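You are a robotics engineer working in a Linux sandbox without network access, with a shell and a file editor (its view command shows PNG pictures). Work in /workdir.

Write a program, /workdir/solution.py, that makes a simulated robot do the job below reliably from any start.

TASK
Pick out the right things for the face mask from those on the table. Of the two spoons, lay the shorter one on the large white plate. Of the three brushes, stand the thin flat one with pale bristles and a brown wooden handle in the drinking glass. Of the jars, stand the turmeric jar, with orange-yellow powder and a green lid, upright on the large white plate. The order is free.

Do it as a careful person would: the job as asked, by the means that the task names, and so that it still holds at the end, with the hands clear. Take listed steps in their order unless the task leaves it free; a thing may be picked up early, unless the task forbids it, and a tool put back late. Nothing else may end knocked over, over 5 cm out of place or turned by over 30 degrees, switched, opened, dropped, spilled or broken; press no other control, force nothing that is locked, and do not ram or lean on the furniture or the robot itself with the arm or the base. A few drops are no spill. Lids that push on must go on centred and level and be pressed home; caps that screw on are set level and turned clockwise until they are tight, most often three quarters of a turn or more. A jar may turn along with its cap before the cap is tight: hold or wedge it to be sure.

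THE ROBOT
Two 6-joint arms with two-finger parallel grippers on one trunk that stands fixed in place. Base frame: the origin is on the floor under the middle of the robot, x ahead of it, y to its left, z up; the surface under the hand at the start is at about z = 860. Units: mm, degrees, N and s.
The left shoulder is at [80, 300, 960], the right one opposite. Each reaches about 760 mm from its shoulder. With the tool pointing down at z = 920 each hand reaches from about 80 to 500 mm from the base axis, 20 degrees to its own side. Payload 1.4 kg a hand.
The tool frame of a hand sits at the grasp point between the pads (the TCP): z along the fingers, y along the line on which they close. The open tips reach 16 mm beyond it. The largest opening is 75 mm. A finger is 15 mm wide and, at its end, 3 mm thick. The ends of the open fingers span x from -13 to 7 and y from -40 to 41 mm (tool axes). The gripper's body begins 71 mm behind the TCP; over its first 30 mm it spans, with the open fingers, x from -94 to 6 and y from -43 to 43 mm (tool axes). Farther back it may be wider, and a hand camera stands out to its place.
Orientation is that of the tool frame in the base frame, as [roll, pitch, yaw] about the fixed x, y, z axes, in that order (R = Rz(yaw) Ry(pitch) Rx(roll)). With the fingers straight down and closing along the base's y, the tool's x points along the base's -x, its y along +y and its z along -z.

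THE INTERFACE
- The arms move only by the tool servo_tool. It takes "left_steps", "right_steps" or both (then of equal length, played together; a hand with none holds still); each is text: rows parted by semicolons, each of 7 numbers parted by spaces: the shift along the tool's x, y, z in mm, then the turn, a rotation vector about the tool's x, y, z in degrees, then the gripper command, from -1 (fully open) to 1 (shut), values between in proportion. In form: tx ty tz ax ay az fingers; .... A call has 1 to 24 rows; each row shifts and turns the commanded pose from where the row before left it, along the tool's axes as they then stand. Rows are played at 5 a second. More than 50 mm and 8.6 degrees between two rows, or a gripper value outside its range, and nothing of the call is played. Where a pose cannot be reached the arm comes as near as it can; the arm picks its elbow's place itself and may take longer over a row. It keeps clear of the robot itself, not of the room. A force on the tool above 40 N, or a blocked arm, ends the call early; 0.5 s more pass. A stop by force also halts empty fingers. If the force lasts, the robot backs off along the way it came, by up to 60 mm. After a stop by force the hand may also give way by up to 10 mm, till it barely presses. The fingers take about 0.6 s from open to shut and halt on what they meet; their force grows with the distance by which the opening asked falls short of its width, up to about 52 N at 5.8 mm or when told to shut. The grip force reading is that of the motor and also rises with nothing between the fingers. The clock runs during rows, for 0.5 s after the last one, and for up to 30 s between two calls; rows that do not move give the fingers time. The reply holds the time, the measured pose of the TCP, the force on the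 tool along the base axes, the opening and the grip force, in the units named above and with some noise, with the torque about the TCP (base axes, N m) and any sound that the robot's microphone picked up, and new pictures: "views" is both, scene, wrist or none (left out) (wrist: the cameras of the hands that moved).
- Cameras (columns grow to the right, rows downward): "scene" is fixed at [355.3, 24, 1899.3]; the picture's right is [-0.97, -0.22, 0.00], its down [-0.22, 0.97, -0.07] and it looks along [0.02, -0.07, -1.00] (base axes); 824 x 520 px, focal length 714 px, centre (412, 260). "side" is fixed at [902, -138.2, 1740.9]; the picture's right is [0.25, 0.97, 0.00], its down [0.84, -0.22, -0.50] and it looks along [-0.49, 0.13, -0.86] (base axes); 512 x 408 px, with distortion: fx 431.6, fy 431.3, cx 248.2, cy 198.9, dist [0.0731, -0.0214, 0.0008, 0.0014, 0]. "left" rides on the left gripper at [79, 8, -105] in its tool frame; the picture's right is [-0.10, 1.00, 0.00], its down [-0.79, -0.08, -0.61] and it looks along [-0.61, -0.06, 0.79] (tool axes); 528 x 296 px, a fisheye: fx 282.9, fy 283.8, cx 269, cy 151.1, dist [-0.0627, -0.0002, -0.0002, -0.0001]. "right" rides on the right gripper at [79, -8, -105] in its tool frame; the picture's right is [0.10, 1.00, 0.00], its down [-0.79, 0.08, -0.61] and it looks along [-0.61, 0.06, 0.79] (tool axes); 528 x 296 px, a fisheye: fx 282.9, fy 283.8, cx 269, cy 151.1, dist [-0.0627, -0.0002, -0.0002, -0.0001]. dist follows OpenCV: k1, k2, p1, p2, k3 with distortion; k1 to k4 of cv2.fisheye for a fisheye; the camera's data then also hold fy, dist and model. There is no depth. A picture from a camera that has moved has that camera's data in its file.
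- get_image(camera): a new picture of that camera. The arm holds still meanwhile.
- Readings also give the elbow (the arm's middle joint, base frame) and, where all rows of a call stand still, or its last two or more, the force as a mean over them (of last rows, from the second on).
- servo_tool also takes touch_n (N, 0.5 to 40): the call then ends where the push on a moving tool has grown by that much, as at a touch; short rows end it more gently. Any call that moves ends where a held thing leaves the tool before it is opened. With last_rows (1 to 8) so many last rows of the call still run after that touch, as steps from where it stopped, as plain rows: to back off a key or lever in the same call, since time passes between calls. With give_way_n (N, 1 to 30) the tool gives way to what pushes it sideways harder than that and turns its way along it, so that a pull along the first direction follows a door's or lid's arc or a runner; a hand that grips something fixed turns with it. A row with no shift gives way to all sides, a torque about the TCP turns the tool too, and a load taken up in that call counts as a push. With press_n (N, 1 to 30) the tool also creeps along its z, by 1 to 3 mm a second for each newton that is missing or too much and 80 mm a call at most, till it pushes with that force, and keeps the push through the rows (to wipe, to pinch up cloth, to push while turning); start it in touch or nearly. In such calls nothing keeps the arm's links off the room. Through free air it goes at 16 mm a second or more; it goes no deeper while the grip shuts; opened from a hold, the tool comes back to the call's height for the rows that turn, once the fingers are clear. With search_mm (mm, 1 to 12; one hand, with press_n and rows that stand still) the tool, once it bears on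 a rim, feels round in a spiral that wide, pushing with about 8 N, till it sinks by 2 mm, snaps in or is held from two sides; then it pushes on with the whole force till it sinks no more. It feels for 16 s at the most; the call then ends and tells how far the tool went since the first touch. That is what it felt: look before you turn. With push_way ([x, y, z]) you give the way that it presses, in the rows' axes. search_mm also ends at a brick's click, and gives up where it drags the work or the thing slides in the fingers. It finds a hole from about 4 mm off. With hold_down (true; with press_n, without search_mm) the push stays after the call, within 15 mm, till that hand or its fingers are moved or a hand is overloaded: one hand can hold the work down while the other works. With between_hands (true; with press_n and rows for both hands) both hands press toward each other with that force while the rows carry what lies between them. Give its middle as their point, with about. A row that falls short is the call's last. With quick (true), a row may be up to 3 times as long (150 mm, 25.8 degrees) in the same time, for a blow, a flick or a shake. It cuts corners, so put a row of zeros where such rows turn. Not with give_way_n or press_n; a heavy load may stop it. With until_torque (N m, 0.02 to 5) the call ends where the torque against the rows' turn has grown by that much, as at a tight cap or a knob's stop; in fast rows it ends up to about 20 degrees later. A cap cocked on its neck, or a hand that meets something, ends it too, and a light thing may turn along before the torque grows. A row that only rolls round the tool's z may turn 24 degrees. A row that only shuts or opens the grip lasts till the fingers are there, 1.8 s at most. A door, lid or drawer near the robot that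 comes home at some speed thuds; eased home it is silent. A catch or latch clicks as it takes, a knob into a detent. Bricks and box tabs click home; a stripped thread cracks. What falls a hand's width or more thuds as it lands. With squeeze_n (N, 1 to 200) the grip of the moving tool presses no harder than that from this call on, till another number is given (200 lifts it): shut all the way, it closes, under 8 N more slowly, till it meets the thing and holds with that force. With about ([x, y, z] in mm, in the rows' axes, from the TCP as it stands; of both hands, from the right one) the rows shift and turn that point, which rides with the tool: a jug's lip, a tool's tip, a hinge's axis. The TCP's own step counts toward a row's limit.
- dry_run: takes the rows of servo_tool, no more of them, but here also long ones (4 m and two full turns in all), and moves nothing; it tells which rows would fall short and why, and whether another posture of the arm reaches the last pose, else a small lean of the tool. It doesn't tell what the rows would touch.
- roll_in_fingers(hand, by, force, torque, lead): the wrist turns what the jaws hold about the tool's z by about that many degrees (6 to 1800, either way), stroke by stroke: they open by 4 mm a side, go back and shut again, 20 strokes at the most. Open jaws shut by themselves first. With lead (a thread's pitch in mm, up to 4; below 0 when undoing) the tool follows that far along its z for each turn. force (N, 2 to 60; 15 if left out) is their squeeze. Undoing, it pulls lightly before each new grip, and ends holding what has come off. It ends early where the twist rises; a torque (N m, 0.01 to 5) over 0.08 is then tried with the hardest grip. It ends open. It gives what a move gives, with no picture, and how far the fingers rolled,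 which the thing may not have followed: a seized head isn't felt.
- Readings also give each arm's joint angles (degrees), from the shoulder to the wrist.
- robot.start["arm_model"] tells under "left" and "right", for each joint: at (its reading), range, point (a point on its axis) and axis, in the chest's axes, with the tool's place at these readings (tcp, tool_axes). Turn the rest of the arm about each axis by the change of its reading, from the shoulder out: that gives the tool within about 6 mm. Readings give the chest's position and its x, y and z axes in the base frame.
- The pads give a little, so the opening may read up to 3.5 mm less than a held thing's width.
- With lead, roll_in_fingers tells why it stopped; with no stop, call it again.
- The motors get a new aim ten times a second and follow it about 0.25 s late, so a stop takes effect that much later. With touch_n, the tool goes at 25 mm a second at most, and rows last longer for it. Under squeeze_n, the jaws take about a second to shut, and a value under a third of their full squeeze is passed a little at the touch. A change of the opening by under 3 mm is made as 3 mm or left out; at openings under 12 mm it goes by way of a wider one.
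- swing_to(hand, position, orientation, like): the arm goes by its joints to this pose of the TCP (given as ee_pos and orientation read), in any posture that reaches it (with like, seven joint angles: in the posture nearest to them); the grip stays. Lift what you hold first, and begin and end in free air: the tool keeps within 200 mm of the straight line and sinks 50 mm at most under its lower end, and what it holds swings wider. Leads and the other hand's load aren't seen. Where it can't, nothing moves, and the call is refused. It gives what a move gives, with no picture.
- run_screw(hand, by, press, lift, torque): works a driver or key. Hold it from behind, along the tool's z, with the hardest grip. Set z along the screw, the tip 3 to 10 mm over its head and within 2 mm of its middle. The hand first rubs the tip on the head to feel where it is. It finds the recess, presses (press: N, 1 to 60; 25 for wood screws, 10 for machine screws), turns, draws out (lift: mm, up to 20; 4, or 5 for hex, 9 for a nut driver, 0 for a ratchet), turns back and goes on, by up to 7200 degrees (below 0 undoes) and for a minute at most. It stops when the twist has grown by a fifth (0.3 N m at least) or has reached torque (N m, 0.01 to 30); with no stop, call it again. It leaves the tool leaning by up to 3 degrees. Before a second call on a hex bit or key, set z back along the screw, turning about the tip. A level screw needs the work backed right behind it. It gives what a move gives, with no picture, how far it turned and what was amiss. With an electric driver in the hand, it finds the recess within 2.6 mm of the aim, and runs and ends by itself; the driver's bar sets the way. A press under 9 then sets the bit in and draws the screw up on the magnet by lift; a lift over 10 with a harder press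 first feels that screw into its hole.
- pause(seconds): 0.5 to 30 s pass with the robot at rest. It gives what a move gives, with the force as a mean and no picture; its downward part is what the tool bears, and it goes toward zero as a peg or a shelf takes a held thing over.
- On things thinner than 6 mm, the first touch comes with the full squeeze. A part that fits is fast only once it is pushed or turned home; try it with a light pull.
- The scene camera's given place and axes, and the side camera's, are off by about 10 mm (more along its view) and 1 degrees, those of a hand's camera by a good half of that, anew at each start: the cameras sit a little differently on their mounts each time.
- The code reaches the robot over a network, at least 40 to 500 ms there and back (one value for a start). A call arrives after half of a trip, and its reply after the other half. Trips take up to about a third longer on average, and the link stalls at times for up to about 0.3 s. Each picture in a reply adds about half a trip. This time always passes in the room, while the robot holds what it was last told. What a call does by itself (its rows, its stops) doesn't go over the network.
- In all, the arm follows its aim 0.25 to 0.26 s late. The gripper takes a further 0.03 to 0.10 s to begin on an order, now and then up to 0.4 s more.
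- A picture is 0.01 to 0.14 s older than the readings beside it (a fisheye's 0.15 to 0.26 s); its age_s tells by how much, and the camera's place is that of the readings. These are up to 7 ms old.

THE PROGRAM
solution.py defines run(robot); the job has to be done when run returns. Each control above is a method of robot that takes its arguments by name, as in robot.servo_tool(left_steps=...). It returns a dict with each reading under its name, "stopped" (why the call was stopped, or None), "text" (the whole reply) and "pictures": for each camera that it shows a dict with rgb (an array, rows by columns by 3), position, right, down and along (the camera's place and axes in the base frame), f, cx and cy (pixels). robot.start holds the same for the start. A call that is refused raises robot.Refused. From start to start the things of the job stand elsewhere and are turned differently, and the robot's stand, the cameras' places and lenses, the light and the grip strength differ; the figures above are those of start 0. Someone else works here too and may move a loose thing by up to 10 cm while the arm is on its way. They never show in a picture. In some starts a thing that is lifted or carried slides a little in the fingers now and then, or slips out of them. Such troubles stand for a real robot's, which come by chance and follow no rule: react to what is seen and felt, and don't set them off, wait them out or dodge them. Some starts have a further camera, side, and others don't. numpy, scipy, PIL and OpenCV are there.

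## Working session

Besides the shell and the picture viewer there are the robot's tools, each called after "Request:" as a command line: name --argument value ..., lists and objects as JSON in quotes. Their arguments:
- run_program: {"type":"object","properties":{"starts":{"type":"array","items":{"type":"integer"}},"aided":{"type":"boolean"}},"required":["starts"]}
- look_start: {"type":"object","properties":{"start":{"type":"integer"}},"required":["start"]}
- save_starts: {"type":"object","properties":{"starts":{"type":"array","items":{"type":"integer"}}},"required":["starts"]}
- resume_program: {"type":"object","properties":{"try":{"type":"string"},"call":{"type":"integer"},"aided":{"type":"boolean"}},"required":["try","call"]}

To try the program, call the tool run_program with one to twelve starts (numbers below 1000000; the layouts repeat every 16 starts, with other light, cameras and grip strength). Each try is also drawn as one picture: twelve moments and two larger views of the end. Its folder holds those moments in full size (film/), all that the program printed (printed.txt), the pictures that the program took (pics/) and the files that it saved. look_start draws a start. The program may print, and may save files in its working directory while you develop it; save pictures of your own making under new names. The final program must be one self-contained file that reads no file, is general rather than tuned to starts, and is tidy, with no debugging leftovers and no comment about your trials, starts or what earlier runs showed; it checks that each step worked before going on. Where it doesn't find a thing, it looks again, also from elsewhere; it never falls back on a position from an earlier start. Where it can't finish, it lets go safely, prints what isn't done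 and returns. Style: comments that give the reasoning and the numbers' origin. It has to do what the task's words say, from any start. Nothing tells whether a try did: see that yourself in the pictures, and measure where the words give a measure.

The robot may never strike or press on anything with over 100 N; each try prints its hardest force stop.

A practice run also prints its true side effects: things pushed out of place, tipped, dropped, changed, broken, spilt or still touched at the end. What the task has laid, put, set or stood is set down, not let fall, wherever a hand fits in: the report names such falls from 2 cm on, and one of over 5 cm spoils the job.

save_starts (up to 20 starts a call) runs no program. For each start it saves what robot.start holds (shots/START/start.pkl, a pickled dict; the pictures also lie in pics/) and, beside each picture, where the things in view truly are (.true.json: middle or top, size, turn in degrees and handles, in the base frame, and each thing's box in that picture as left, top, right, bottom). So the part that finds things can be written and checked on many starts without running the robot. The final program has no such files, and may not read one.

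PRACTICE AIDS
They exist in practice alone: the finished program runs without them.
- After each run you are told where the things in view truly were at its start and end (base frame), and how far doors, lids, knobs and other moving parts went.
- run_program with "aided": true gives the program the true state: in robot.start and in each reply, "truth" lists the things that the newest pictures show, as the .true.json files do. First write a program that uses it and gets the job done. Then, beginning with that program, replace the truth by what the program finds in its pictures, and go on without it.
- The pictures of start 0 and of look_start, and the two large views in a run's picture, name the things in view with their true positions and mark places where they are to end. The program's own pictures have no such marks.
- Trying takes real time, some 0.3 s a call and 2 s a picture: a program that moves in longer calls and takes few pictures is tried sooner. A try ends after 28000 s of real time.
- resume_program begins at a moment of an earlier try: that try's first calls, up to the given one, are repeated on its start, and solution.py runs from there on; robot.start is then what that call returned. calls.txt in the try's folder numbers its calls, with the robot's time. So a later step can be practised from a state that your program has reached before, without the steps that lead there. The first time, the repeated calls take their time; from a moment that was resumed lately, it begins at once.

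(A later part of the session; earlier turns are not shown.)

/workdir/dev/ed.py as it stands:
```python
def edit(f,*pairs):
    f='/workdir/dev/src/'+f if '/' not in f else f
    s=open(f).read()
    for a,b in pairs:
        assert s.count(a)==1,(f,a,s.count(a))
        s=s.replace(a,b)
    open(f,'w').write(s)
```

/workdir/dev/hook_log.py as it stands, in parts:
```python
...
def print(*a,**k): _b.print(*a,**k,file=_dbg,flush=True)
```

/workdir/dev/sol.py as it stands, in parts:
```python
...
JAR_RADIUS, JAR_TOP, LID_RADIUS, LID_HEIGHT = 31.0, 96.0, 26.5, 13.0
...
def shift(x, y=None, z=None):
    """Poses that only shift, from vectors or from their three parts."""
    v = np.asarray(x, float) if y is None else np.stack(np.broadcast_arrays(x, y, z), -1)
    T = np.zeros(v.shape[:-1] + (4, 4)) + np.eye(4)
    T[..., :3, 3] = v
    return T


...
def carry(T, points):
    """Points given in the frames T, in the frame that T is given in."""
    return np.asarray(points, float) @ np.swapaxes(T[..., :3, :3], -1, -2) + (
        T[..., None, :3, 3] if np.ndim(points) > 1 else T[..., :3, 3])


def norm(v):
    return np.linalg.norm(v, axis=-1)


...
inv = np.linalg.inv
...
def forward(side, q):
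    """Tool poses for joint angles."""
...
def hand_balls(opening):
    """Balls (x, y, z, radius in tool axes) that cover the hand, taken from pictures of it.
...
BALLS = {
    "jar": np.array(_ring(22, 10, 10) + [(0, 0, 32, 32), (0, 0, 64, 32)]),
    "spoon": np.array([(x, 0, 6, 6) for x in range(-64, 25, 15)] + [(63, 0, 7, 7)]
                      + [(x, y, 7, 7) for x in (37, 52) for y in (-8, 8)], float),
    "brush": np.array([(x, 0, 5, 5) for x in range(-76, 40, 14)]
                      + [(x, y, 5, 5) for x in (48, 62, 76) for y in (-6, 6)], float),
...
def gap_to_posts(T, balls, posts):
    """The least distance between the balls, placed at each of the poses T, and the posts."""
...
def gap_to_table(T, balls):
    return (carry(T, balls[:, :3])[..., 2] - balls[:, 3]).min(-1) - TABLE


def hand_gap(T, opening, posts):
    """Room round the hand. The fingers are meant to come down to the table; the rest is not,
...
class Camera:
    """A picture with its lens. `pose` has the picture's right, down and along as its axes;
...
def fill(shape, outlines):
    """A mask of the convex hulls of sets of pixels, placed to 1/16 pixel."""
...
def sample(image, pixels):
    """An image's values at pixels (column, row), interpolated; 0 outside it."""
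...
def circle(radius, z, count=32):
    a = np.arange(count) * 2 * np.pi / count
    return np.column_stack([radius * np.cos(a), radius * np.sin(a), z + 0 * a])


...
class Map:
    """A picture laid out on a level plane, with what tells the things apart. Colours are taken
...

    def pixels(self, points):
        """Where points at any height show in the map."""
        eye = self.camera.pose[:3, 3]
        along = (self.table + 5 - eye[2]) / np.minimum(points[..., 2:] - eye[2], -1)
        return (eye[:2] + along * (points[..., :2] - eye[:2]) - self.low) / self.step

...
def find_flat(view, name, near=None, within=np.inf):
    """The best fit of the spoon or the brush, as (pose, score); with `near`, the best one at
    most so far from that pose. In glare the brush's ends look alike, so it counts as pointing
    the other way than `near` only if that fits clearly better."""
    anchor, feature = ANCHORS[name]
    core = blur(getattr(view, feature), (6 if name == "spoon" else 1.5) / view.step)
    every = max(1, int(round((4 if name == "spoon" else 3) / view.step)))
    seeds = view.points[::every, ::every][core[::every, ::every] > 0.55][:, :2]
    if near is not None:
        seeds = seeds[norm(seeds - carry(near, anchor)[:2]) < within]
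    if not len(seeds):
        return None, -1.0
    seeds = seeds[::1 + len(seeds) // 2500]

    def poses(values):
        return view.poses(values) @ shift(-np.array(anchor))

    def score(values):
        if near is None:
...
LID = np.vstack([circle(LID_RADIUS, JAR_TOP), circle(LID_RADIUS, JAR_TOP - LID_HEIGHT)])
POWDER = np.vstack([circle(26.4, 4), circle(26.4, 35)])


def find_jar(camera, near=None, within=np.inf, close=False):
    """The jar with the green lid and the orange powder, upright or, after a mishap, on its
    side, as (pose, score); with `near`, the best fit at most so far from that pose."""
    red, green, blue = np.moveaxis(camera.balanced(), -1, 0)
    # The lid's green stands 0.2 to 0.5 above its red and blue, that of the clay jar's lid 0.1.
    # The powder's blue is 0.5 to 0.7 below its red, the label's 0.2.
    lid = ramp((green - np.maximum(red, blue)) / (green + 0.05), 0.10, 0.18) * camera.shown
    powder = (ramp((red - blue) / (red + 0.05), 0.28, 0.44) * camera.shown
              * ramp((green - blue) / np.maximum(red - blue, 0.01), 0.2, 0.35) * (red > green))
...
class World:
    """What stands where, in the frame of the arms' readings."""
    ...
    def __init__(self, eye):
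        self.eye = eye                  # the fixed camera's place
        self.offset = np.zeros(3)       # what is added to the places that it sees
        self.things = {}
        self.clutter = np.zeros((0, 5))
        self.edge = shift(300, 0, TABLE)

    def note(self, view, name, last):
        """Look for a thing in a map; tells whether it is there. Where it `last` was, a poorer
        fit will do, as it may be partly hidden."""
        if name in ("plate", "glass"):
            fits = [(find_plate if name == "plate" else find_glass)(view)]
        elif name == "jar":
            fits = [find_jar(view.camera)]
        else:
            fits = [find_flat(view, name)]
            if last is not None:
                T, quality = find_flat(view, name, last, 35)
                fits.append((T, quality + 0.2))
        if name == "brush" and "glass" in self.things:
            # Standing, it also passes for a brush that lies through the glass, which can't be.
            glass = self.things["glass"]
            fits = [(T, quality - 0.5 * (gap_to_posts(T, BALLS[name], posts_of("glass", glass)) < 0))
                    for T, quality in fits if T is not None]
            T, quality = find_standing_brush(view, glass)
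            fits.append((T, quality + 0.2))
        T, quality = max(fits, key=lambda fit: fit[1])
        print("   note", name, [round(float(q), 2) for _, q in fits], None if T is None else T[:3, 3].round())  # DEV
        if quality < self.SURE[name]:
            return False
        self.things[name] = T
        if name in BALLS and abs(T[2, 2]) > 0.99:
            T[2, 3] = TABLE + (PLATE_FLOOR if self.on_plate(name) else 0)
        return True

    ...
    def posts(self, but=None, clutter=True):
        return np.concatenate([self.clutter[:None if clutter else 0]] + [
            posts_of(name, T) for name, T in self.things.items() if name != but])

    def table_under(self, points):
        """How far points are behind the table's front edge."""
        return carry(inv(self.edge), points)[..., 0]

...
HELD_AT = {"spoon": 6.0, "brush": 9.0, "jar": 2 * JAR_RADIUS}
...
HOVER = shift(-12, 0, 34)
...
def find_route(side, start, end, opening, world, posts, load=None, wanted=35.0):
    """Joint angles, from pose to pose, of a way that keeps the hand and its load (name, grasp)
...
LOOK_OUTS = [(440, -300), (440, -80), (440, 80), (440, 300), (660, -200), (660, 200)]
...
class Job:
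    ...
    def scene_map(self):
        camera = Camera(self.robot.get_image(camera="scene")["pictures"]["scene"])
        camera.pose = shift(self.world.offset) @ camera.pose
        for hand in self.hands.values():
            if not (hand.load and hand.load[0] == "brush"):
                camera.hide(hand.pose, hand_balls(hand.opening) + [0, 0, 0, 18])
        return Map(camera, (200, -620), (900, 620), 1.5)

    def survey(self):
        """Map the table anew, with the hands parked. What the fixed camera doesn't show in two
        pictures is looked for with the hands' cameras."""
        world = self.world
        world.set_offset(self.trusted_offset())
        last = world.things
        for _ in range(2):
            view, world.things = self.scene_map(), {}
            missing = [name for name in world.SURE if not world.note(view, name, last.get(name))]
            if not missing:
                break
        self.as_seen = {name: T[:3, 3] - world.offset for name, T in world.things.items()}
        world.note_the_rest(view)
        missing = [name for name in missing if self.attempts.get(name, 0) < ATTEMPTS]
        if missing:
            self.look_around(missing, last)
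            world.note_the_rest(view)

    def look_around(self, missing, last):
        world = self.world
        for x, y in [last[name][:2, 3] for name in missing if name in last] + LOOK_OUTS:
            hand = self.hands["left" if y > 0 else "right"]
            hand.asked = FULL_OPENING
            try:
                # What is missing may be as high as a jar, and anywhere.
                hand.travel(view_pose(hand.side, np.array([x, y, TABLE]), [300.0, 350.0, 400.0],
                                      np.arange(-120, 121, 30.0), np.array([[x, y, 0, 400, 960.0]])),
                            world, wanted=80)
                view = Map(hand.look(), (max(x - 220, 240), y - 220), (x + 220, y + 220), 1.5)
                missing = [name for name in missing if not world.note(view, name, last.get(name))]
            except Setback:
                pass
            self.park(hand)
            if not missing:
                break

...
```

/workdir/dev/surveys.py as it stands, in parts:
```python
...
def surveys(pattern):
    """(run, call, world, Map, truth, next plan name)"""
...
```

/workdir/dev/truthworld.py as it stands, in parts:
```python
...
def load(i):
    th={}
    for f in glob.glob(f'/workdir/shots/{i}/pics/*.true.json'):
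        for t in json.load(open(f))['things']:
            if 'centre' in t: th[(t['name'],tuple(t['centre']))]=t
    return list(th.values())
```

```bash
cd /workdir/dev; cat > heights.py <<'E'
"""heights.py glob : true height of the jar's bottom at the ends of the calls while it is held"""
import sys,glob,pickle,numpy as np
for d in sorted(glob.glob('/workdir/runs/'+sys.argv[1])):
    try: start,log=pickle.load(open(d+'/log.pkl','rb'))
    except Exception as e: continue
    held=False; out=[]; rel=[]
    for n,k,r in log:
        if n=='tag':
            if k['tag']=='grip' and k['name']=='jar': held=True; out.append('|'); rel.append('|')
            if k['tag'] in('down','setback'): held=False
            continue
        if held and n=='servo_tool':
            s='left' if 'left_steps' in k else 'right'
            for t in r.get('truth',[]):
                if 'turmeric' in t['name']: out.append(f"{t['centre'][2]-906:.0f}"); rel.append(f"{t['centre'][2]-r[s+'_ee_pos'][2]:.0f}")
    print(d.split('/')[-1],' '.join(out),'   rel',' '.join(rel[:2]+rel[-1:]))
E
python3 heights.py '01[1237]_*'
```

```text
011_start0 | 2 26 46 32 67 100 98 100 101 102 94 61 30 48 46 40 17 10 8 7 8 7 7 6 7 7    rel | -4 1
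011_start1 | 15 27 37 55 63 65 64 62 55 40 36 41 18 8 7 7 7 7 7 7 7 7    rel | -17 -14
011_start2 | 12 24 37 48 53 58 48 39 30 33 13 7 7 7 7 7 7 7    rel | -10 -8
012_start3 | 2 21 48 29 28 39 41 43 45 46 50 49 44 46 24 17 10 8 8 8 7 7 7 7 7 7    rel | -0 4
012_start4 | 8 23 36 61 63 64 63 50 38 46 25 18 13 9 8 7 7 7 7 7 7    rel | 2 4
012_start5 | 12 30 35 40 41 48 56 58 57 50 39 37 36 17 10 8 8 8 7 7 7    rel | -2 -3
012_start6 | 19 28 34 80 120 132 134 131 121 95 62 27 28 8 8 8 7 7 7    rel | -8 -14
012_start7 | 1 2 0 | 19 27 37 55 54 53 54 42 41 36 21 12 8 8 8 8 7 7 7    rel | -20 -1
012_start8 | 11 26 37 54 62 62 51 46 45 26 20 12 9 9 9 7 7 7 7 7 7    rel | 4 4
012_start9 | 4 16 22 44 56 62 64 63 65 56 51 43 29 18 14 10 7 9 7 8 8 8 8 8 9    rel | -0 2
013_start10 | 14 26 40 38 63 65 64 53 43 45 53 31 26 22 12 10 8 8 8 7 7 7 7 8 8 8    rel | 12 14
013_start11 | 7 26 41 34 37 46 47 51 51 53 43 43 44 24 20 16 12 12 7 7 7 7 7 7    rel | -4 2
013_start12 | 12 29 38 53 61 62 54 46 44 37 22 15 11 8 7 7 7 7 7 7    rel | -6 -5
013_start13 | 12 24 36 49 55 57 46 33 33 36 14 8 8 8 7 7 7 7 7    rel | -5 -7
013_start14 | 3 30 41 47 54 37 35 30 26 54 23 47 40 16 8 7 7 7 7 7 7 7    rel | -6 -3
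013_start15 | 12 27 35 60 65 66 64 62 41 36 38 16 8 7 7 7 7 7 7 8    rel | -9 -7
013_start16 | 2 28 42 37 36 48 47 49 50 51 48 40 43 24 18 15 11 10 7 7 7 7 7    rel | -3 2
013_start17 | 12 24 37 57 65 66 67 66 63 45 37 43 19 13 7 7 7 7 7 7 7 7    rel | -12 -10
013_start19 | 2 28 40 33 56 72 76 69 71 75 73 51 33 44 20 17 12 9 8 9 8 8 8 8 8 8    rel | -2 2
013_start23 | 16 26 40 68 70 68 56 42 40 21 17 11 9 7 7 7 7 7    rel | -2 -2
017_start18 | 9 23 34 50 54 58 49 39 31 34 13 7 7 7 7 7 7 7    rel | -11 -9
017_start20 | 9 24 37 61 64 -15    rel | 8 -84
017_start21 | 21 29 39 38 40 41 49 53 53 48 39 32 33 14 8 7 7 7 7 7 7    rel | -6 -6
017_start22 | 20 29 39 81 122 125 125 122 117 87 52 34 32 13 11 9 9 8 8 8 8    rel | -10 -11
017_start24 | 11 22 38 53 63 58 50 42 43 25 17 10 8 8 7 7 7 7 7 7    rel | 1 2
017_start25 | 4 15 21 37 50 59 61 62 63 52 51 46 28 20 14 12 9 10 8 7 7 7 7 7 7 7    rel | 0 5
017_start26 | 4 28 38 49 57 56 47 38 35 40 16 8 8 8 7 7 7 7 8    rel | -2 0
017_start27 | 8 28 38 46 46 47 51 56 46 46 27 19 15 13 14 7 7 7 7 7 7    rel | -5 0
017_start28 | 13 28 40 52 60 63 52 44 42 38 19 11 8 8 8 7 7 7 7 7    rel | -4 -3
017_start29 | 12 24 35 51 60 55 43 33 35 15 8 7 7 7 7 7 7    rel | -7 -7
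017_start30 | 2 34 30 37 42 46 51 43 39 41 20 13 8 8 7 7 7 7 7 7    rel | -8 -4
017_start7 | 17 25 37 65 64 64 62 44 40 40 21 15 8 8 7 7 7 7 7 7    rel | -4 -4
```

```bash
cd /workdir; cut -c1-200 runs/017_start18/dbg.txt | grep -v "note plate\|note glass" | sed -n 1,200p
```

```text
   note jar [0.81] [422. -50. 856.]
   note spoon [0.99] [436. 218. 860.]
   note brush [0.84, -0.41] [ 493. -207.  860.]
  5 t10 survey p[664.  46.] g[ 652. -224.] j[422. -50.] s[436. 218.] b[ 493. -207.]
  5 t10 plan spoon left cost 0.34 lean 25 direct
  7 t17 locate spoon q1.00 [436.4 219.9 860. ] y-81 d[0.1 2.  0. ] TRUE [435. 230. 867.] y-82 t0
  9 t20 locate spoon q0.66 [439.  217.1 860. ] y-84 d[ 2.5 -2.7  0. ] TRUE [435. 230. 867.] y-82 t0
 19 t32 locate spoon q0.87 [436.7 216.9 864.1] y-84 d[-2.  -1.7  4.1] TRUE [435. 230. 867.] y-82 t0
 19 t32 off spoon [-0.1  2.7  0. ]
 19 t32 offset spoon [1. 0. 0.]
 20 t38 grip spoon 5.1 F14.7 offset [0.5 0.3]
 25 t48 goal plate q0.35 [664.6  43.4 860. ] y0 d[ 0.  -2.8  0. ] TRUE [669.  58. 871.] y134 t0
 33 t58 down spoon True rest [684.3  28.9 872.6] y48 miss [ 4.6 -1.9  7.8] op 5.1 TRUE [680.  20. 875.] y49 t41
   note jar [0.79] [421. -50. 860.]
   note spoon [0.75, 0.95] [684.   4. 860.]
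   note brush [0.83, 1.03, -0.41] [ 496. -208.  860.]
 39 t70 survey p[664.  46.] g[ 653. -224.] j[421. -50.] sD[684.   4.] b[ 496. -208.]
 39 t70 plan jar left cost 0.07 lean 50 direct
 41 t77 locate jar q0.99 [419.1 -59.9 863.8] y0 d[-2.4 -9.8  3.8] TRUE [419. -41. 906.] y173 t0
 44 t81 locate jar q0.90 [417.3 -54.9 867.7] y0 d[-1.8  5.   3.9] TRUE [419. -41. 906.] y173 t0
 47 t86 locate jar q0.87 [415.  -48.2 868.2] y0 d[-2.3  6.8  0.4] TRUE [419. -41. 906.] y173 t0
 47 t86 off jar [ 2.2 -6.7 -0.7]
 47 t86 offset jar [-6.  2.  0.]
 48 t89 grip jar 59.7 F51.3 offset [-2.7  1.3]
 59 t105 goal plate q0.37 [661.6  45.9 860. ] y0 d[ 0.7 -1.   0. ] TRUE [669.  58. 871.] y134 t0
 67 t116 down jar True rest [628.9  62.9 866. ] y30 miss [ 4.  -1.4  8.9] op 59.7 TRUE [630.  61. 913.] y-157 t2
   note jar [0.77] [631.  49. 859.]
   note spoon [0.53, 0.62] [683.   8. 860.]
   note brush [0.85, 1.05, -0.42] [ 490. -206.  860.]
 73 t127 survey p[661.  47.] g[ 649. -223.] jD[631.  49.] sD[683.   8.] b[ 490. -206.]
 73 t127 plan brush right cost 0.17 lean 10 STAGED
 75 t133 locate brush q0.79 [ 491.3 -196.9  860. ] y152 d[1.  8.7 0. ] TRUE [ 495. -198.  864.] y150 t0
 78 t137 locate brush q0.77 [ 491.2 -198.9  860. ] y152 d[-0.1 -2.   0. ] TRUE [ 495. -198.  864.] y150 t0
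 90 t151 locate brush q0.76 [ 493.1 -200.4  859.6] y152 d[ 2.2 -1.6 -0.4] TRUE [ 495. -198.  864.] y150 t0
 90 t151 off brush [ 2.2 -0.6  0. ]
 90 t151 offset brush [ 0.  7. -0.]
 91 t155 grip brush 5.9 F52.1 offset [-1.7  3. ]
 95 t163 goal glass q0.65 [ 650.4 -221.8  860. ] y0 d[ 0.1 -0.2  0. ] TRUE [ 658. -217.  906.] y84 t0
106 t177 down brush True rest [ 480. -180.  860.] y-90 miss [ 0.2  0.4 -1.4] op 5.9 TRUE [ 479. -178.  864.] y-92 t3
   note jar [0.77] [633.  52. 857.]
   note spoon [0.53, 0.57] [684.   9. 860.]
   note brush [0.92, 1.12, -0.41] [ 475. -183.  860.]
   note jar [0.77] [633.  52. 857.]
   note spoon [0.53, 0.57] [684.   9. 860.]
   note brush [0.92, 1.11, -0.41] [ 475. -183.  860.]
   note spoon [0.22, -0.17] [850.  19. 860.]
   note spoon [0.31, -0.8] [ 603. -270.  860.]
   note spoon [0.03, -0.8] [561.  -4. 860.]
   note spoon [0.17, -0.8] [601. 115. 860.]
   note spoon [-0.61, -0.8] [285. 230. 860.]
   note spoon [0.36, -0.8] [ 633. -293.  860.]
   note spoon [0.47, -0.8] [850.  60. 860.]
140 t270 survey p[662.  48.] g[ 650. -222.] jD[633.  52.] b[ 475. -183.]
140 t270 plan brush right cost 0.15 lean -10 direct
142 t274 locate brush q0.82 [ 474.9 -172.   860. ] y-89 d[-0.3 11.5  0. ] TRUE [ 480. -178.  864.] y-92 t0
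144 t277 locate brush q0.69 [ 475.4 -174.7  860. ] y-92 d[ 0.3 -2.5  0. ] TRUE [ 480. -178.  864.] y-92 t0
155 t290 locate brush q0.72 [ 477.4 -173.5  860. ] y-91 d[2. 1. 0.] TRUE [ 480. -178.  864.] y-92 t0
155 t290 off brush [ 0.4 -1.9  0. ]
155 t290 offset brush [ 1. 13.  0.]
156 t294 grip brush 5.9 F51.6 offset [-1.7  7.3]
160 t302 goal glass q0.78 [ 650.4 -216.3  860. ] y0 d[0.  1.2 0. ] TRUE [ 658. -217.  906.] y84 t0
160 t302 tip brush q0.97 [-2.5  2.   0. ] TRUE [ 660. -210. 1062.] y-2 t81
176 t323 down brush True rest [ 663.3 -216.8  950.6] y15 miss [  1.5   0.2 -10.1] op 5.9 TRUE [ 656. -216.  952.] y-1 t83
   note jar [0.79] [633.  56. 855.]
   note spoon [0.53] [ 661. -493.  860.]
   note brush [0.39, 0.59, 1.11] [ 674. -216.  933.]
   note jar [0.79] [633.  56. 855.]
   note spoon [0.52] [ 661. -493.  860.]
   note brush [0.39, 0.59, 1.1] [ 674. -216.  933.]
   note spoon [0.29] [ 603. -271.  860.]
   note spoon [0.06] [561.  -3. 860.]
   note spoon [-0.11] [600. 115. 860.]
   note spoon [-0.5] [274. 250. 860.]
   note spoon [0.34] [ 631. -292.  860.]
   note spoon [0.43] [850.  59. 860.]
205 t402 survey p[662.  53.] g[ 651. -217.] jD[633.  56.] bD[ 674. -216.]
205 t402 plan  NONE
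   note jar [0.78] [633.  56. 855.]
   note spoon [0.53] [ 661. -493.  860.]
   note brush [0.39, 0.59, 1.1] [ 675. -216.  933.]
   note jar [0.77] [633.  56. 855.]
   note spoon [0.53] [ 661. -495.  860.]
   note brush [0.4, 0.6, 1.08] [ 675. -216.  933.]
   note spoon [0.25] [ 603. -271.  860.]
   note spoon [0.03] [560.  -1. 860.]
   note spoon [0.15] [601. 116. 860.]
   note spoon [-0.58] [278. 243. 860.]
   note spoon [0.39] [ 616. -294.  860.]
   note spoon [0.47] [850.  60. 860.]
229 t470 survey p[662.  53.] g[ 651. -217.] jD[633.  56.] bD[ 675. -216.]
229 t470 plan  NONE
   note jar [0.78] [633.  56. 855.]
   note spoon [0.53] [ 661. -493.  860.]
   note brush [0.39, 0.59, 1.1] [ 675. -216.  933.]
   note jar [0.78] [633.  56. 855.]
   note spoon [0.53] [ 661. -493.  860.]
   note brush [0.39, 0.59, 1.08] [ 675. -216.  933.]
231 t470 survey p[662.  53.] g[ 651. -217.] jD[633.  56.] bD[ 675. -216.]
Not done: lay the shorter spoon on the plate
```

```bash
cd /workdir/dev; cat surveys.py; cat sheet.py | head -30; ls ../runs/017_start18/pics | grep scene.png
```

```text
from sol import *; import pickle,sys,glob,copy
from tagsheet import tile,label,save
np.set_printoptions(suppress=True,precision=1)
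import sol; sol.print=lambda *a:None
def surveys(pattern):
    """(run, call, world, Map, truth, next plan name)"""
    for d in sorted(glob.glob('/workdir/runs/'+pattern)):
        start,log=pickle.load(open(d+'/log.pkl','rb')); truth={}; poses={}
        for t in start.get('truth',[]):
            if 'centre' in t: truth[(t['name'],)+((tuple(t['centre']),) if t['name'] in('lid','makeup brush') else ())]=t
        for j,(n,k,r) in enumerate(log):
            for t in r.get('truth',[]):
                if 'centre' in t: truth[(t['name'],)+((tuple(t['centre']),) if t['name'] in('lid','makeup brush') else ())]=t
            if n=='get_image' and k['camera']=='scene': pic=r['pictures']['scene']
            if n=='tag' and k['tag']=='survey':
                w=World(0); vars(w).update(k['world'])
                nxt=log[j+1][1]['name'] if j+1<len(log) and log[j+1][0]=='tag' else None
                def M(pic=pic,off=k['offset']):
                    c=Camera(pic); c.pose=shift(off)@c.pose
                    return Map(c,(200,-620),(900,620),1.5)
                yield d.split('/')[-1],k['call'],w,M,dict(truth),nxt
def drawworld(M,w):
    im=M.rgb.clip(0,255).astype(np.uint8).copy()
    for col,P in (((255,0,0),w.posts(clutter=False)),((0,0,255),w.clutter)):
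        for x,y,ring,half,top in P:
            p=M.pixels(np.array([x,y,865.])); cv2.circle(im,(int(p[0]),int(p[1])),int((ring+half)/M.step),col if top<910 or col[0] else (0,200,0),1)
    a,b=M.pixels(carry(w.edge,[[0,-600,0],[0,600,0]])).astype(int); cv2.line(im,tuple(a),tuple(b),(255,128,0),1)
    return np.ascontiguousarray(np.rot90(im))
if __name__=='__main__':
    ims=[]
    for run,call,w,M,truth,nxt in surveys(sys.argv[1]):
        if call>8: continue
        M=M(); w.note_the_rest(M); line=run
        for key,t in truth.items():
            if key[0] in('green clay jar','makeup brush','small glass bowl','spoon','kitchen scale','cucumber half'):
                c=np.array(t['centre'][:2])+([55,0] if key[0]=='makeup brush' else 0); near=w.clutter[norm(w.clutter[:,:2]-c)<50]
                if len(near): b=near[near[:,3].argmax()]; line+=f" | {key[0][:7]} r{b[3]:.0f} h{b[4]-860:.0f}"+(f" e{norm(b[:2]-c):.0f}" if 'jar' in key[0] else '')
        print(line); ims.append(label(drawworld(M,w),run))
    save(tile(ims[:12],3,640))
import sys, cv2, numpy as np
def sheet(files, out, cols=2, scale=1.0, labels=None):
    ims=[cv2.imread(f) if isinstance(f,str) else f for f in files]
    ims=[cv2.resize(i,None,fx=scale,fy=scale,interpolation=cv2.INTER_AREA if scale<1 else cv2.INTER_CUBIC) for i in ims]
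    h=max(i.shape[0] for i in ims); w=max(i.shape[1] for i in ims)
    rows=(len(ims)+cols-1)//cols
    S=np.zeros((rows*h,cols*w,3),np.uint8)
    for k,i in enumerate(ims):
        y,x=(k//cols)*h,(k%cols)*w
        S[y:y+i.shape[0],x:x+i.shape[1]]=i
        if labels: cv2.putText(S,str(labels[k]),(x+4,y+16),cv2.FONT_HERSHEY_SIMPLEX,0.5,(0,0,255),2)
    cv2.imwrite(out,S)
000_scene.png
007_scene.png
032_scene.png
049_scene.png
074_scene.png
091_scene.png
117_scene.png
136_scene.png
137_scene.png
191_scene.png
214_scene.png
215_scene.png
241_scene.png
242_scene.png
267_scene.png
268_scene.png
```

View /workdir/runs/017_start18/film.png

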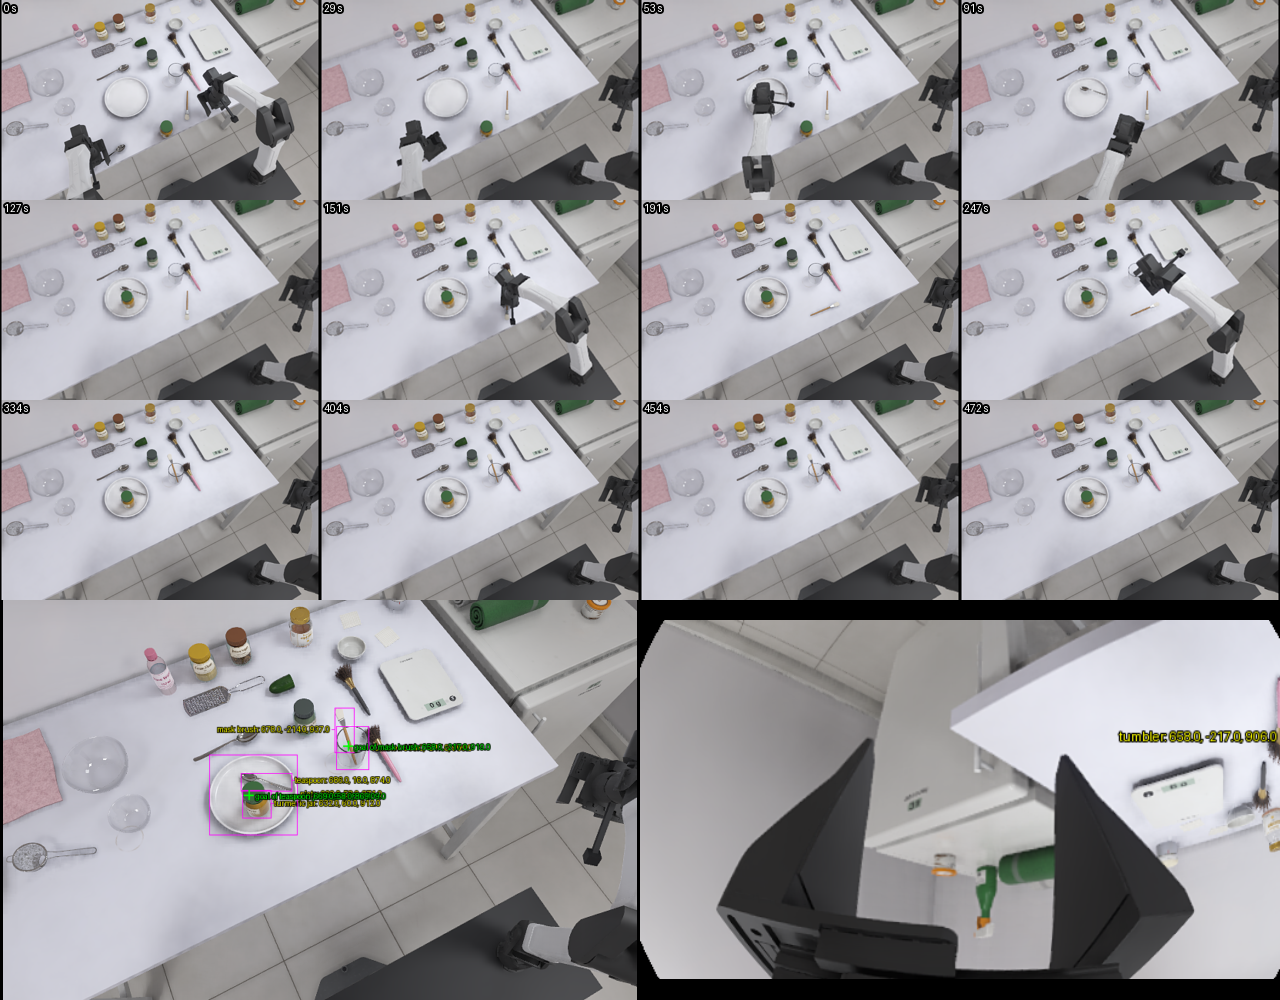

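```bash
cd /workdir/dev; cat ed.py; cat build.py; cat hook_dev.py 2>/dev/null | head -60
```

```text
def edit(f,*pairs):
    f='/workdir/dev/src/'+f if '/' not in f else f
    s=open(f).read()
    for a,b in pairs:
        assert s.count(a)==1,(f,a,s.count(a))
        s=s.replace(a,b)
    open(f,'w').write(s)
"""build.py -> clean final; build.py lib -> only dev/sol.py; build.py log [hooks] -> dev build"""
import sys,glob,os
d=os.path.dirname(os.path.abspath(__file__))
s='\n\n'.join(open(f).read().rstrip()+'\n' for f in sorted(glob.glob(d+'/src/*.py')))
open(d+'/sol.py','w').write(s+'\ndef dev(*a): pass\n')
if 'lib' not in sys.argv:
    if len(sys.argv)==1: s=''.join(l for l in s.splitlines(True) if '# DEV' not in l)
    for h in sys.argv[1:]: s+='\n\n'+open(f'{d}/hook_{h}.py').read()
    open(d+'/../solution.py','w').write(s)
# ---- development hook: trace
_NM={'brush':'mask brush','spoon':'teaspoon','jar':'turmeric jar','glass':'tumbler','plate':'plate'}
import time as _time
def dev(job,tag,hand,name,T,x):
    n=len(REC.log); t=REC.truth.get(_NM.get(name)); calls=sum(e[0]!='tag' for e in REC.log)
    now=next((e[2]['t'] for e in REC.log[::-1] if e[0]!='tag' and 't' in e[2]),0)
    REC.log.append(('tag',{'tag':tag,'name':name,'side':hand and hand.side,'pose':hand and hand.pose.copy(),'opening':hand and hand.opening,'T':T,'x':x if tag not in('plan','setback','trouble') else str(x),'world':_copy.deepcopy(vars(job.world)),'offset':job.world.offset.copy(),'load':hand and hand.load,'call':calls},{}))
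    s=f'{calls:3d} t{now:.0f} {tag} {name or ""}'
    tr=f" TRUE {np.array(t['centre'])} y{t['yaw']:.0f} t{t['tilt']}" if t else ''
    if tag in('locate','goal'): s+=f' q{x:.2f} '+('None' if T is None else f'{T[:3,3]} y{yaw_of(T):.0f} d{(T-job.world.things[name])[:3,3]}')+tr
    elif tag=='off': s+=f' {x}'
    elif tag=='grip': s+=f' {x} F{hand.grip_force} offset {job.world.offset[:2]}'
    elif tag=='tip': s+=f' q{x:.2f} {T}'+tr
    elif tag=='down': s+=f' {x} rest {T[:3,3]} y{yaw_of(T):.0f} miss {(hand.pose-T@hand.load[1])[:3,3]} op {hand.opening}'+tr
    elif tag=='survey': s+=' '.join(k[0]+('D' if k in GOAL and job.world.done(k) else '')+str(v[:2,3].round()) for k,v in job.world.things.items())
    elif tag=='plan': s+=' NONE' if x is None else f' {x.side} cost {x.cost:.2f} lean {np.degrees(np.arcsin(-x.grasp[2,0])):.0f} '+('direct' if x.places_of is GOAL_PLACES[name] else 'STAGED')
    else: s+=f' {str(x)[:110]}'+(f' at {hand.pose[:3,3]} op {hand.opening}' if hand else '')
    print(s)
import copy as _copy
```

```bash
cd /workdir/dev; for r in 011_start0 012_start6 013_start19; do grep -A1 "survey" ../runs/$r/dbg.txt | grep -B1 "plan jar" | cut -c1-150; grep "down jar" ../runs/$r/dbg.txt | cut -c1-150; done
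```

```text
 42 t74 survey p[612.  79.] g[ 550. -156.] j[ 424. -177.] sD[642.  60.] b[ 341. -203.]
 42 t74 plan jar left cost 0.06 lean 46 direct
 78 t134 down jar True rest [585.6 104.1 866. ] y30 miss [ 5.4 -2.   0. ] op 60.1 TRUE [590. 101. 913.] y110 t1
 42 t69 survey p[607. -12.] g[ 422. -113.] j[ 380. -247.] sD[638. -24.] b[ 375. -335.]
 42 t69 plan jar right cost 0.10 lean 50 direct
 71 t115 down jar True rest [568.3   0.  866. ] y30 miss [ 3.2  2.9 15.3] op 60.8 TRUE [578.  -6. 913.] y23 t1
 73 t118 survey p[687. 102.] g[ 616. -178.] j[ 459. -183.] sD[706.  64.] b[ 513. -275.]
 73 t118 plan jar left cost 0.08 lean 50 direct
109 t172 down jar True rest [657.3 127.1 866. ] y30 miss [ 4.5 -0.8 -3.8] op 59.8 TRUE [655. 126. 914.] y-131 t4
```

```bash
cd /workdir/dev; cat mc.py; cat ev.sh; cat looks.py
```

```text
"""mc.py name count [only-failed file]"""
import os; os.environ['OMP_NUM_THREADS']=os.environ['OPENBLAS_NUM_THREADS']='1'
from sol import *; import pickle,sys,copy,time
from multiprocessing import Pool
np.set_printoptions(suppress=True,precision=1)
W=pickle.load(open('/workdir/dev/out/worlds.pkl','rb'))
def case(s,name,k):
    w=World(0); vars(w).update(copy.deepcopy(W[s,name])); rng=np.random.default_rng([s,k,len(name)])
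    if k==0: return w
    for _ in range(200):
        a=rng.uniform(0,2*np.pi); d=rng.uniform(50,100)
        T=shift(d*np.cos(a),d*np.sin(a),0)@w.things[name]@turn(2,rng.uniform(-10,10))
        pts=carry(T,BALLS[name][:,:3])
        if w.table_under(pts).min()>5 and gap_to_posts(T[None],BALLS[name],w.posts(but=name))[0]>6 and w.off_plate_centre(pts).min()>115:
            w.things[name]=T; return w
    return w
def one(a):
    w=case(*a); t=time.time(); p=choose_plan(w,a[1])
    return a,(9 if p is None else p.cost),(p is not None and p.places_of is not GOAL_PLACES[a[1]]),time.time()-t,w.things[a[1]]
if __name__=='__main__':
    name=sys.argv[1]
    jobs=[(s,name,k) for s in range(16) for k in range(int(sys.argv[2]))] if sys.argv[2].isdigit() else [r[0] for r in pickle.load(open(sys.argv[2],'rb')) if r[1]>0.6]
    R=Pool(2).map(one,jobs,1)
    if sys.argv[2].isdigit(): pickle.dump(R,open(f'/workdir/dev/out/mc_{name}.pkl','wb'))
    c=np.array([r[1] for r in R])
    print(name,len(R),'none',(c>5).sum(),'>0.6',((c>0.6)&(c<5)).sum(),'staged',sum(r[2] for r in R),'time mean/max',np.mean([r[3] for r in R]).round(1),np.max([r[3] for r in R]).round(1))
    print('; '.join(f"{a[0]}/{a[2]} {T[:2,3].round()} y{yaw_of(T):.0f} {'-' if cost>5 else round(float(cost),2)}{'S'*st}" for a,cost,st,_,T in R if cost>0.6))
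#!/bin/bash
# ev.sh RUNPREFIX : events only
for d in /workdir/runs/$1*; do echo "== $(basename $d)"; grep -E 'setback|trouble|slid|NONE|STAGED|Not done|\[call|Trace|Error' $d/dbg.txt $d/printed.txt -h | cut -c1-170; done
"""looks.py RUN name a b : wrist looks with the fit drawn"""
import sys,pickle,numpy as np,cv2
from sol import *
from tagsheet import tile,label,save
def looks(run):
    start,log=pickle.load(open(f'/workdir/runs/{run}/log.pkl','rb'))
    class R: pass
    R.start=start
    hands={s:Hand(R,s) for s in BASE}
    last=None; out=[]; truth={}
    for n,k,r in log:
        if n=='tag':
            if k['tag']=='locate': out.append((k,last,dict(truth)))
            continue
        for t in r.get('truth',[]): truth[t['name']]=t
        if n in('servo_tool','pause'):
            for s in BASE:
                if s+'_ee_pos' in r: hands[s].read(r)
        if n=='get_image' and k['camera'] in BASE:
            R.get_image=lambda camera,r=r: r
            last=hands[k['camera']].look()
    return out
def poly(im,cam,pts,col,closed=True,S=1):
    p=cam.project(pts); p=p[p[:,0]>-5e3]
    if len(p)>1: cv2.polylines(im,[(((p+0.5)*S-0.5)*16).astype(np.int32)],closed,col,1,cv2.LINE_AA,4)
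def drawthing(im,cam,name,T,col,S=1):
    if T is None: return
    if name=='jar':
        for r,z in((LID_RADIUS,JAR_TOP),(LID_RADIUS,JAR_TOP-LID_HEIGHT),(26.7,4),(26.7,36)): poly(im,cam,carry(T,circle(r,z)),col,True,S)
    elif name=='spoon':
        poly(im,cam,carry(T,oval(23.5,14.5,7)),col,True,S); poly(im,cam,carry(T,[[-70,0,4],[23,0,9]]),col,False,S)
    else:
        poly(im,cam,carry(T,[[-80,-3,4],[27,-4,4],[50,-8,3],[80,-11,3],[80,11,3],[50,8,3],[27,4,4],[27,-4,4],[27,4,4],[-80,3,4]]),col,True,S)
if __name__=='__main__':
    run,name,a,b=sys.argv[1],sys.argv[2],int(sys.argv[3]),int(sys.argv[4])
    ims=[]
    for k,cam,tr in looks(run):
        if k['name']==name and a<=k['call']<=b:
            im=np.ascontiguousarray(cam.rgb.astype(np.uint8))
            drawthing(im,cam,name,k['world']['things'][name],(0,0,255)); drawthing(im,cam,name,k['T'],(255,0,0))
            ims.append(label(im,f"{k['call']} q{k['x']:.2f}"))
    save(tile(ims,3,528))
```

```bash
cd /workdir/dev; cp -r src src_bak5; cat > e1.py <<'E'
from ed import edit
edit('20_vision.py',
('''    def pixels(self, points):
        """Where points at any height show in the map."""''',
'''    def blank(self, points):
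        """Take what lies behind a convex body, given by points on it, as not shown."""
        keep = 1 - fill(self.valid.shape, [self.pixels(points)])
        for feature in (self.valid, self.wood, self.odd, self.steel, self.solid):
            feature *= keep

    def pixels(self, points):
        """Where points at any height show in the map."""'''),
('''        seeds = seeds[norm(seeds - carry(near, anchor)[:2]) < within]
''','''        expected = carry(near, anchor)[:2]
        seeds = np.vstack([expected, seeds[norm(seeds - expected) < within]])
'''),
('''def find_jar(camera''','''def find_jar(camera'''),
('''POWDER = np.vstack([circle(26.4, 4), circle(26.4, 35)])
''','''POWDER = np.vstack([circle(26.4, 4), circle(26.4, 35)])
WHOLE_JAR = np.vstack([circle(JAR_RADIUS + 3, 0), circle(JAR_RADIUS, JAR_TOP + 3)])
'''))
edit('25_world.py',
('''        self.things = {}
        self.clutter''','''        self.things, self.last = {}, {}  # poses as now known, and as known before that
        self.clutter'''),
('''    def note(self, view, name, last):
        """Look for a thing in a map; tells whether it is there. Where it `last` was, a poorer
        fit will do, as it may be partly hidden."""
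''','''    def forget(self):
        self.last.update(self.things)
        self.things = {}

    def note(self, view, name):
        """Look for a thing in a map; tells whether it is there. Where it last was, a poorer
        fit will do, the more so the more of it the jar hides."""
'''),
('''            fits = [find_flat(view, name)]
            if last is not None:
                T, quality = find_flat(view, name, last, 35)
                fits.append((T, quality + 0.2))
''','''            if "jar" in self.things:
                view.blank(carry(self.things["jar"], WHOLE_JAR))
            fits = [find_flat(view, name)]
            if name in self.last:
                T, quality = find_flat(view, name, self.last[name], 35)
                shown = sample(view.valid, view.pixels(carry(T, BALLS[name][:, :3]))).mean()
                fits.append((T, quality + 0.2 + 0.5 * min(1 - shown, 0.6)))
'''))
edit('50_job.py',
('''        last = world.things
        for _ in range(2):
            view, world.things = self.scene_map(), {}
            missing = [name for name in world.SURE if not world.note(view, name, last.get(name))]
''','''        for _ in range(2):
            world.forget()
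            view = self.scene_map()
            missing = [name for name in world.SURE if not world.note(view, name)]
'''),
('self.look_around(missing, last)','self.look_around(missing)'),
('def look_around(self, missing, last):','def look_around(self, missing):'),
('''        for x, y in [last[name][:2, 3] for name in missing if name in last] + LOOK_OUTS:
''','''        for x, y in [T[:2, 3] for name, T in world.last.items() if name in missing] + LOOK_OUTS:
'''),
('''if not world.note(view, name, last.get(name))]
            except''','''if not world.note(view, name)]
            except'''))
E
python3 e1.py; python3 build.py lib; cat > replay.py <<'E'
"""replay.py glob : run World.note anew on all surveys; print scores and errors against the truth"""
import os; os.environ['OMP_NUM_THREADS']=os.environ['OPENBLAS_NUM_THREADS']='1'
from sol import *; import pickle,sys,glob,sol
from multiprocessing import Pool
NM={'brush':'mask brush','spoon':'teaspoon','jar':'turmeric jar','glass':'tumbler','plate':'plate'}
def one(d):
    start,log=pickle.load(open(d+'/log.pkl','rb')); prev={}; out=[]; Q={}
    sol.print=lambda *a: Q.__setitem__(a[1],a[2])
    for n,k,r in log:
        if n=='get_image' and k['camera']=='scene': pic=r['pictures']['scene']; truth={t['name']:t for t in r.get('truth',[]) if 'centre' in t}
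        if n!='tag': continue
        if k['tag']=='survey':
            w=World(0); w.last=dict(prev); c=Camera(pic); c.pose=shift(k['offset'])@c.pose
            M=Map(c,(200,-620),(900,620),1.5); s=''
            for name in w.SURE:
                ok=w.note(M,name); t=truth.get(NM[name])
                e=norm(carry(w.things[name],[0,0,46*(name=='jar')])[:2]-t['centre'][:2]) if ok and t else -1
                if not ok or e>38 or max(Q[name])<w.SURE[name]+0.2: s+=f" {name} {Q[name]} e{e:.0f}"
            if s: out.append(f"{d.split('/')[-1]} {k['call']}:{s}")
        prev.update(k['world']['things'])
        if k['tag']=='down': prev[k['name']]=k['T']
    return out
if __name__=='__main__':
    for o in Pool(2).map(one,sorted(glob.glob('/workdir/runs/'+sys.argv[1])),1):
        for l in o: print(l)
E
time python3 replay.py '01[37]_*'
```

```text
013_start14 79: spoon [0.48, 0.72] e14
013_start14 119: spoon [0.5, 0.76] e15 brush [-0.01, 0.19, 0.74] e16
013_start19 32: plate [0.98] e40 glass [0.99] e39 jar [0.7] e40 brush [0.85, 1.05, -0.42] e38
017_start22 137: spoon [0.57, 0.77] e5
017_start24 165: brush [0.11, 0.29, 0.7] e10
real	1m11.001s
user	2m13.383s
sys	0m1.522s
```

```bash
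cd /workdir/dev; cat > routes.py <<'E'
"""routes.py glob name: planned heights and true gaps of the carries"""
from sol import *; import pickle,sys,glob,sol,os
def carries(pattern):
    f='/workdir/dev/out/carries.pkl'
    if os.path.exists(f) and pattern=='-': return pickle.load(open(f,'rb'))
    out=[]
    for d in sorted(glob.glob('/workdir/runs/'+pattern)):
        start,log=pickle.load(open(d+'/log.pkl','rb'))
        for n,k,r in log:
            if n!='tag': continue
            if k['tag']=='grip': g=k
            if k['tag']=='down' and k['name']!='brush': out.append((d.split('/')[-1],k['name'],k['side'],HOVER@g['pose'],HOVER@k['T']@k['load'][1],k['load'],g['world']))
    pickle.dump(out,open(f,'wb')); return out
line=''
for run,name,side,a,b,load,wv in carries(sys.argv[1]):
    if name!=sys.argv[2]: continue
    w=World(0); vars(w).update(wv); posts=w.posts(but=name); op=HELD_AT[name]
    knots=find_route(side,a,b,op,w,posts,load)
    share=np.linspace(0,1,30)[:,None]; T=forward(side,np.concatenate([p+share*(q-p) for p,q in zip(knots,knots[1:])])); th=T@inv(load[1])
    h=gap_to_table(th,BALLS[name]); st=norm(np.diff(T[:,:3,3],axis=0)); high=posts[posts[:,4]>900]
    print(f"{run[4:]:8s} len{st.sum():.0f} h{h.max():.0f}/{(h[1:]*st).sum()/st.sum():.0f} hand{hand_gap(T,op,posts).min():.0f} load{gap_to_posts(th,BALLS[name],posts).min():.0f} high{min(gap_to_posts(th,BALLS[name],high).min(),gap_to_posts(T,hand_balls(op),high).min()):.0f} edge{w.table_under(th[:,:3,3]).min():.0f}",end=' | ' if len(line)%2==0 else '\n'); line+='x'
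E
python3 routes.py '01[123]_*' jar; echo; python3 routes.py - spoon
```

```text
start0   len400 h115/96 hand40 load12 high12 edge113 | start1   len330 h65/59 hand45 load25 high29 edge40
start2   len266 h67/55 hand61 load27 high145 edge15 | start3   len387 h58/51 hand62 load29 high72 edge59
start4   len227 h59/52 hand63 load26 high80 edge41 | start5   len403 h63/52 hand40 load26 high40 edge61
start6   len405 h142/110 hand41 load24 high41 edge88 | start7   len268 h70/53 hand46 load23 high42 edge73
start8   len213 h60/48 hand61 load27 high145 edge76 | start9   len315 h82/68 hand52 load22 high42 edge114
start10  len211 h60/51 hand52 load18 high71 edge43 | start11  len316 h56/50 hand38 load28 high33 edge116
start12  len227 h62/56 hand69 load22 high69 edge110 | start13  len233 h63/52 hand63 load28 high145 edge110
start14  len303 h60/50 hand60 load28 high57 edge156 | start15  len296 h68/61 hand64 load23 high130 edge24
start16  len356 h85/73 hand43 load27 high43 edge115 | start17  len345 h66/59 hand37 load25 high27 edge44
start19  len397 h83/71 hand57 load21 high44 edge61 | start23  len214 h65/58 hand38 load26 high38 edge90

start0   len317 h54/49 hand38 load28 high90 edge46 | start1   len311 h58/51 hand37 load27 high60 edge36
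start2   len336 h71/60 hand38 load27 high59 edge31 | start3   len289 h68/57 hand43 load27 high106 edge67
start4   len300 h56/50 hand34 load33 high84 edge-4 | start5   len206 h59/50 hand37 load25 high68 edge125
start6   len294 h53/49 hand35 load29 high35 edge133 | start7   len325 h57/49 hand35 load32 high58 edge59
start8   len276 h66/49 hand37 load27 high75 edge41 | start9   len302 h80/67 hand38 load29 high38 edge53
start10  len269 h56/49 hand37 load28 high82 edge14 | start11  len340 h66/49 hand46 load28 high79 edge13
start12  len340 h52/45 hand36 load28 high53 edge94 | start13  len353 h135/102 hand37 load32 high33 edge130
start14  len238 h64/48 hand38 load29 high93 edge103 | start15  len331 h57/50 hand37 load25 high57 edge76
start16  len313 h64/53 hand44 load28 high111 edge42 | start17  len320 h60/52 hand38 load27 high74 edge34
start19  len250 h74/62 hand50 load29 high145 edge77 | start23  len321 h54/47 hand35 load27 high70 edge59
```

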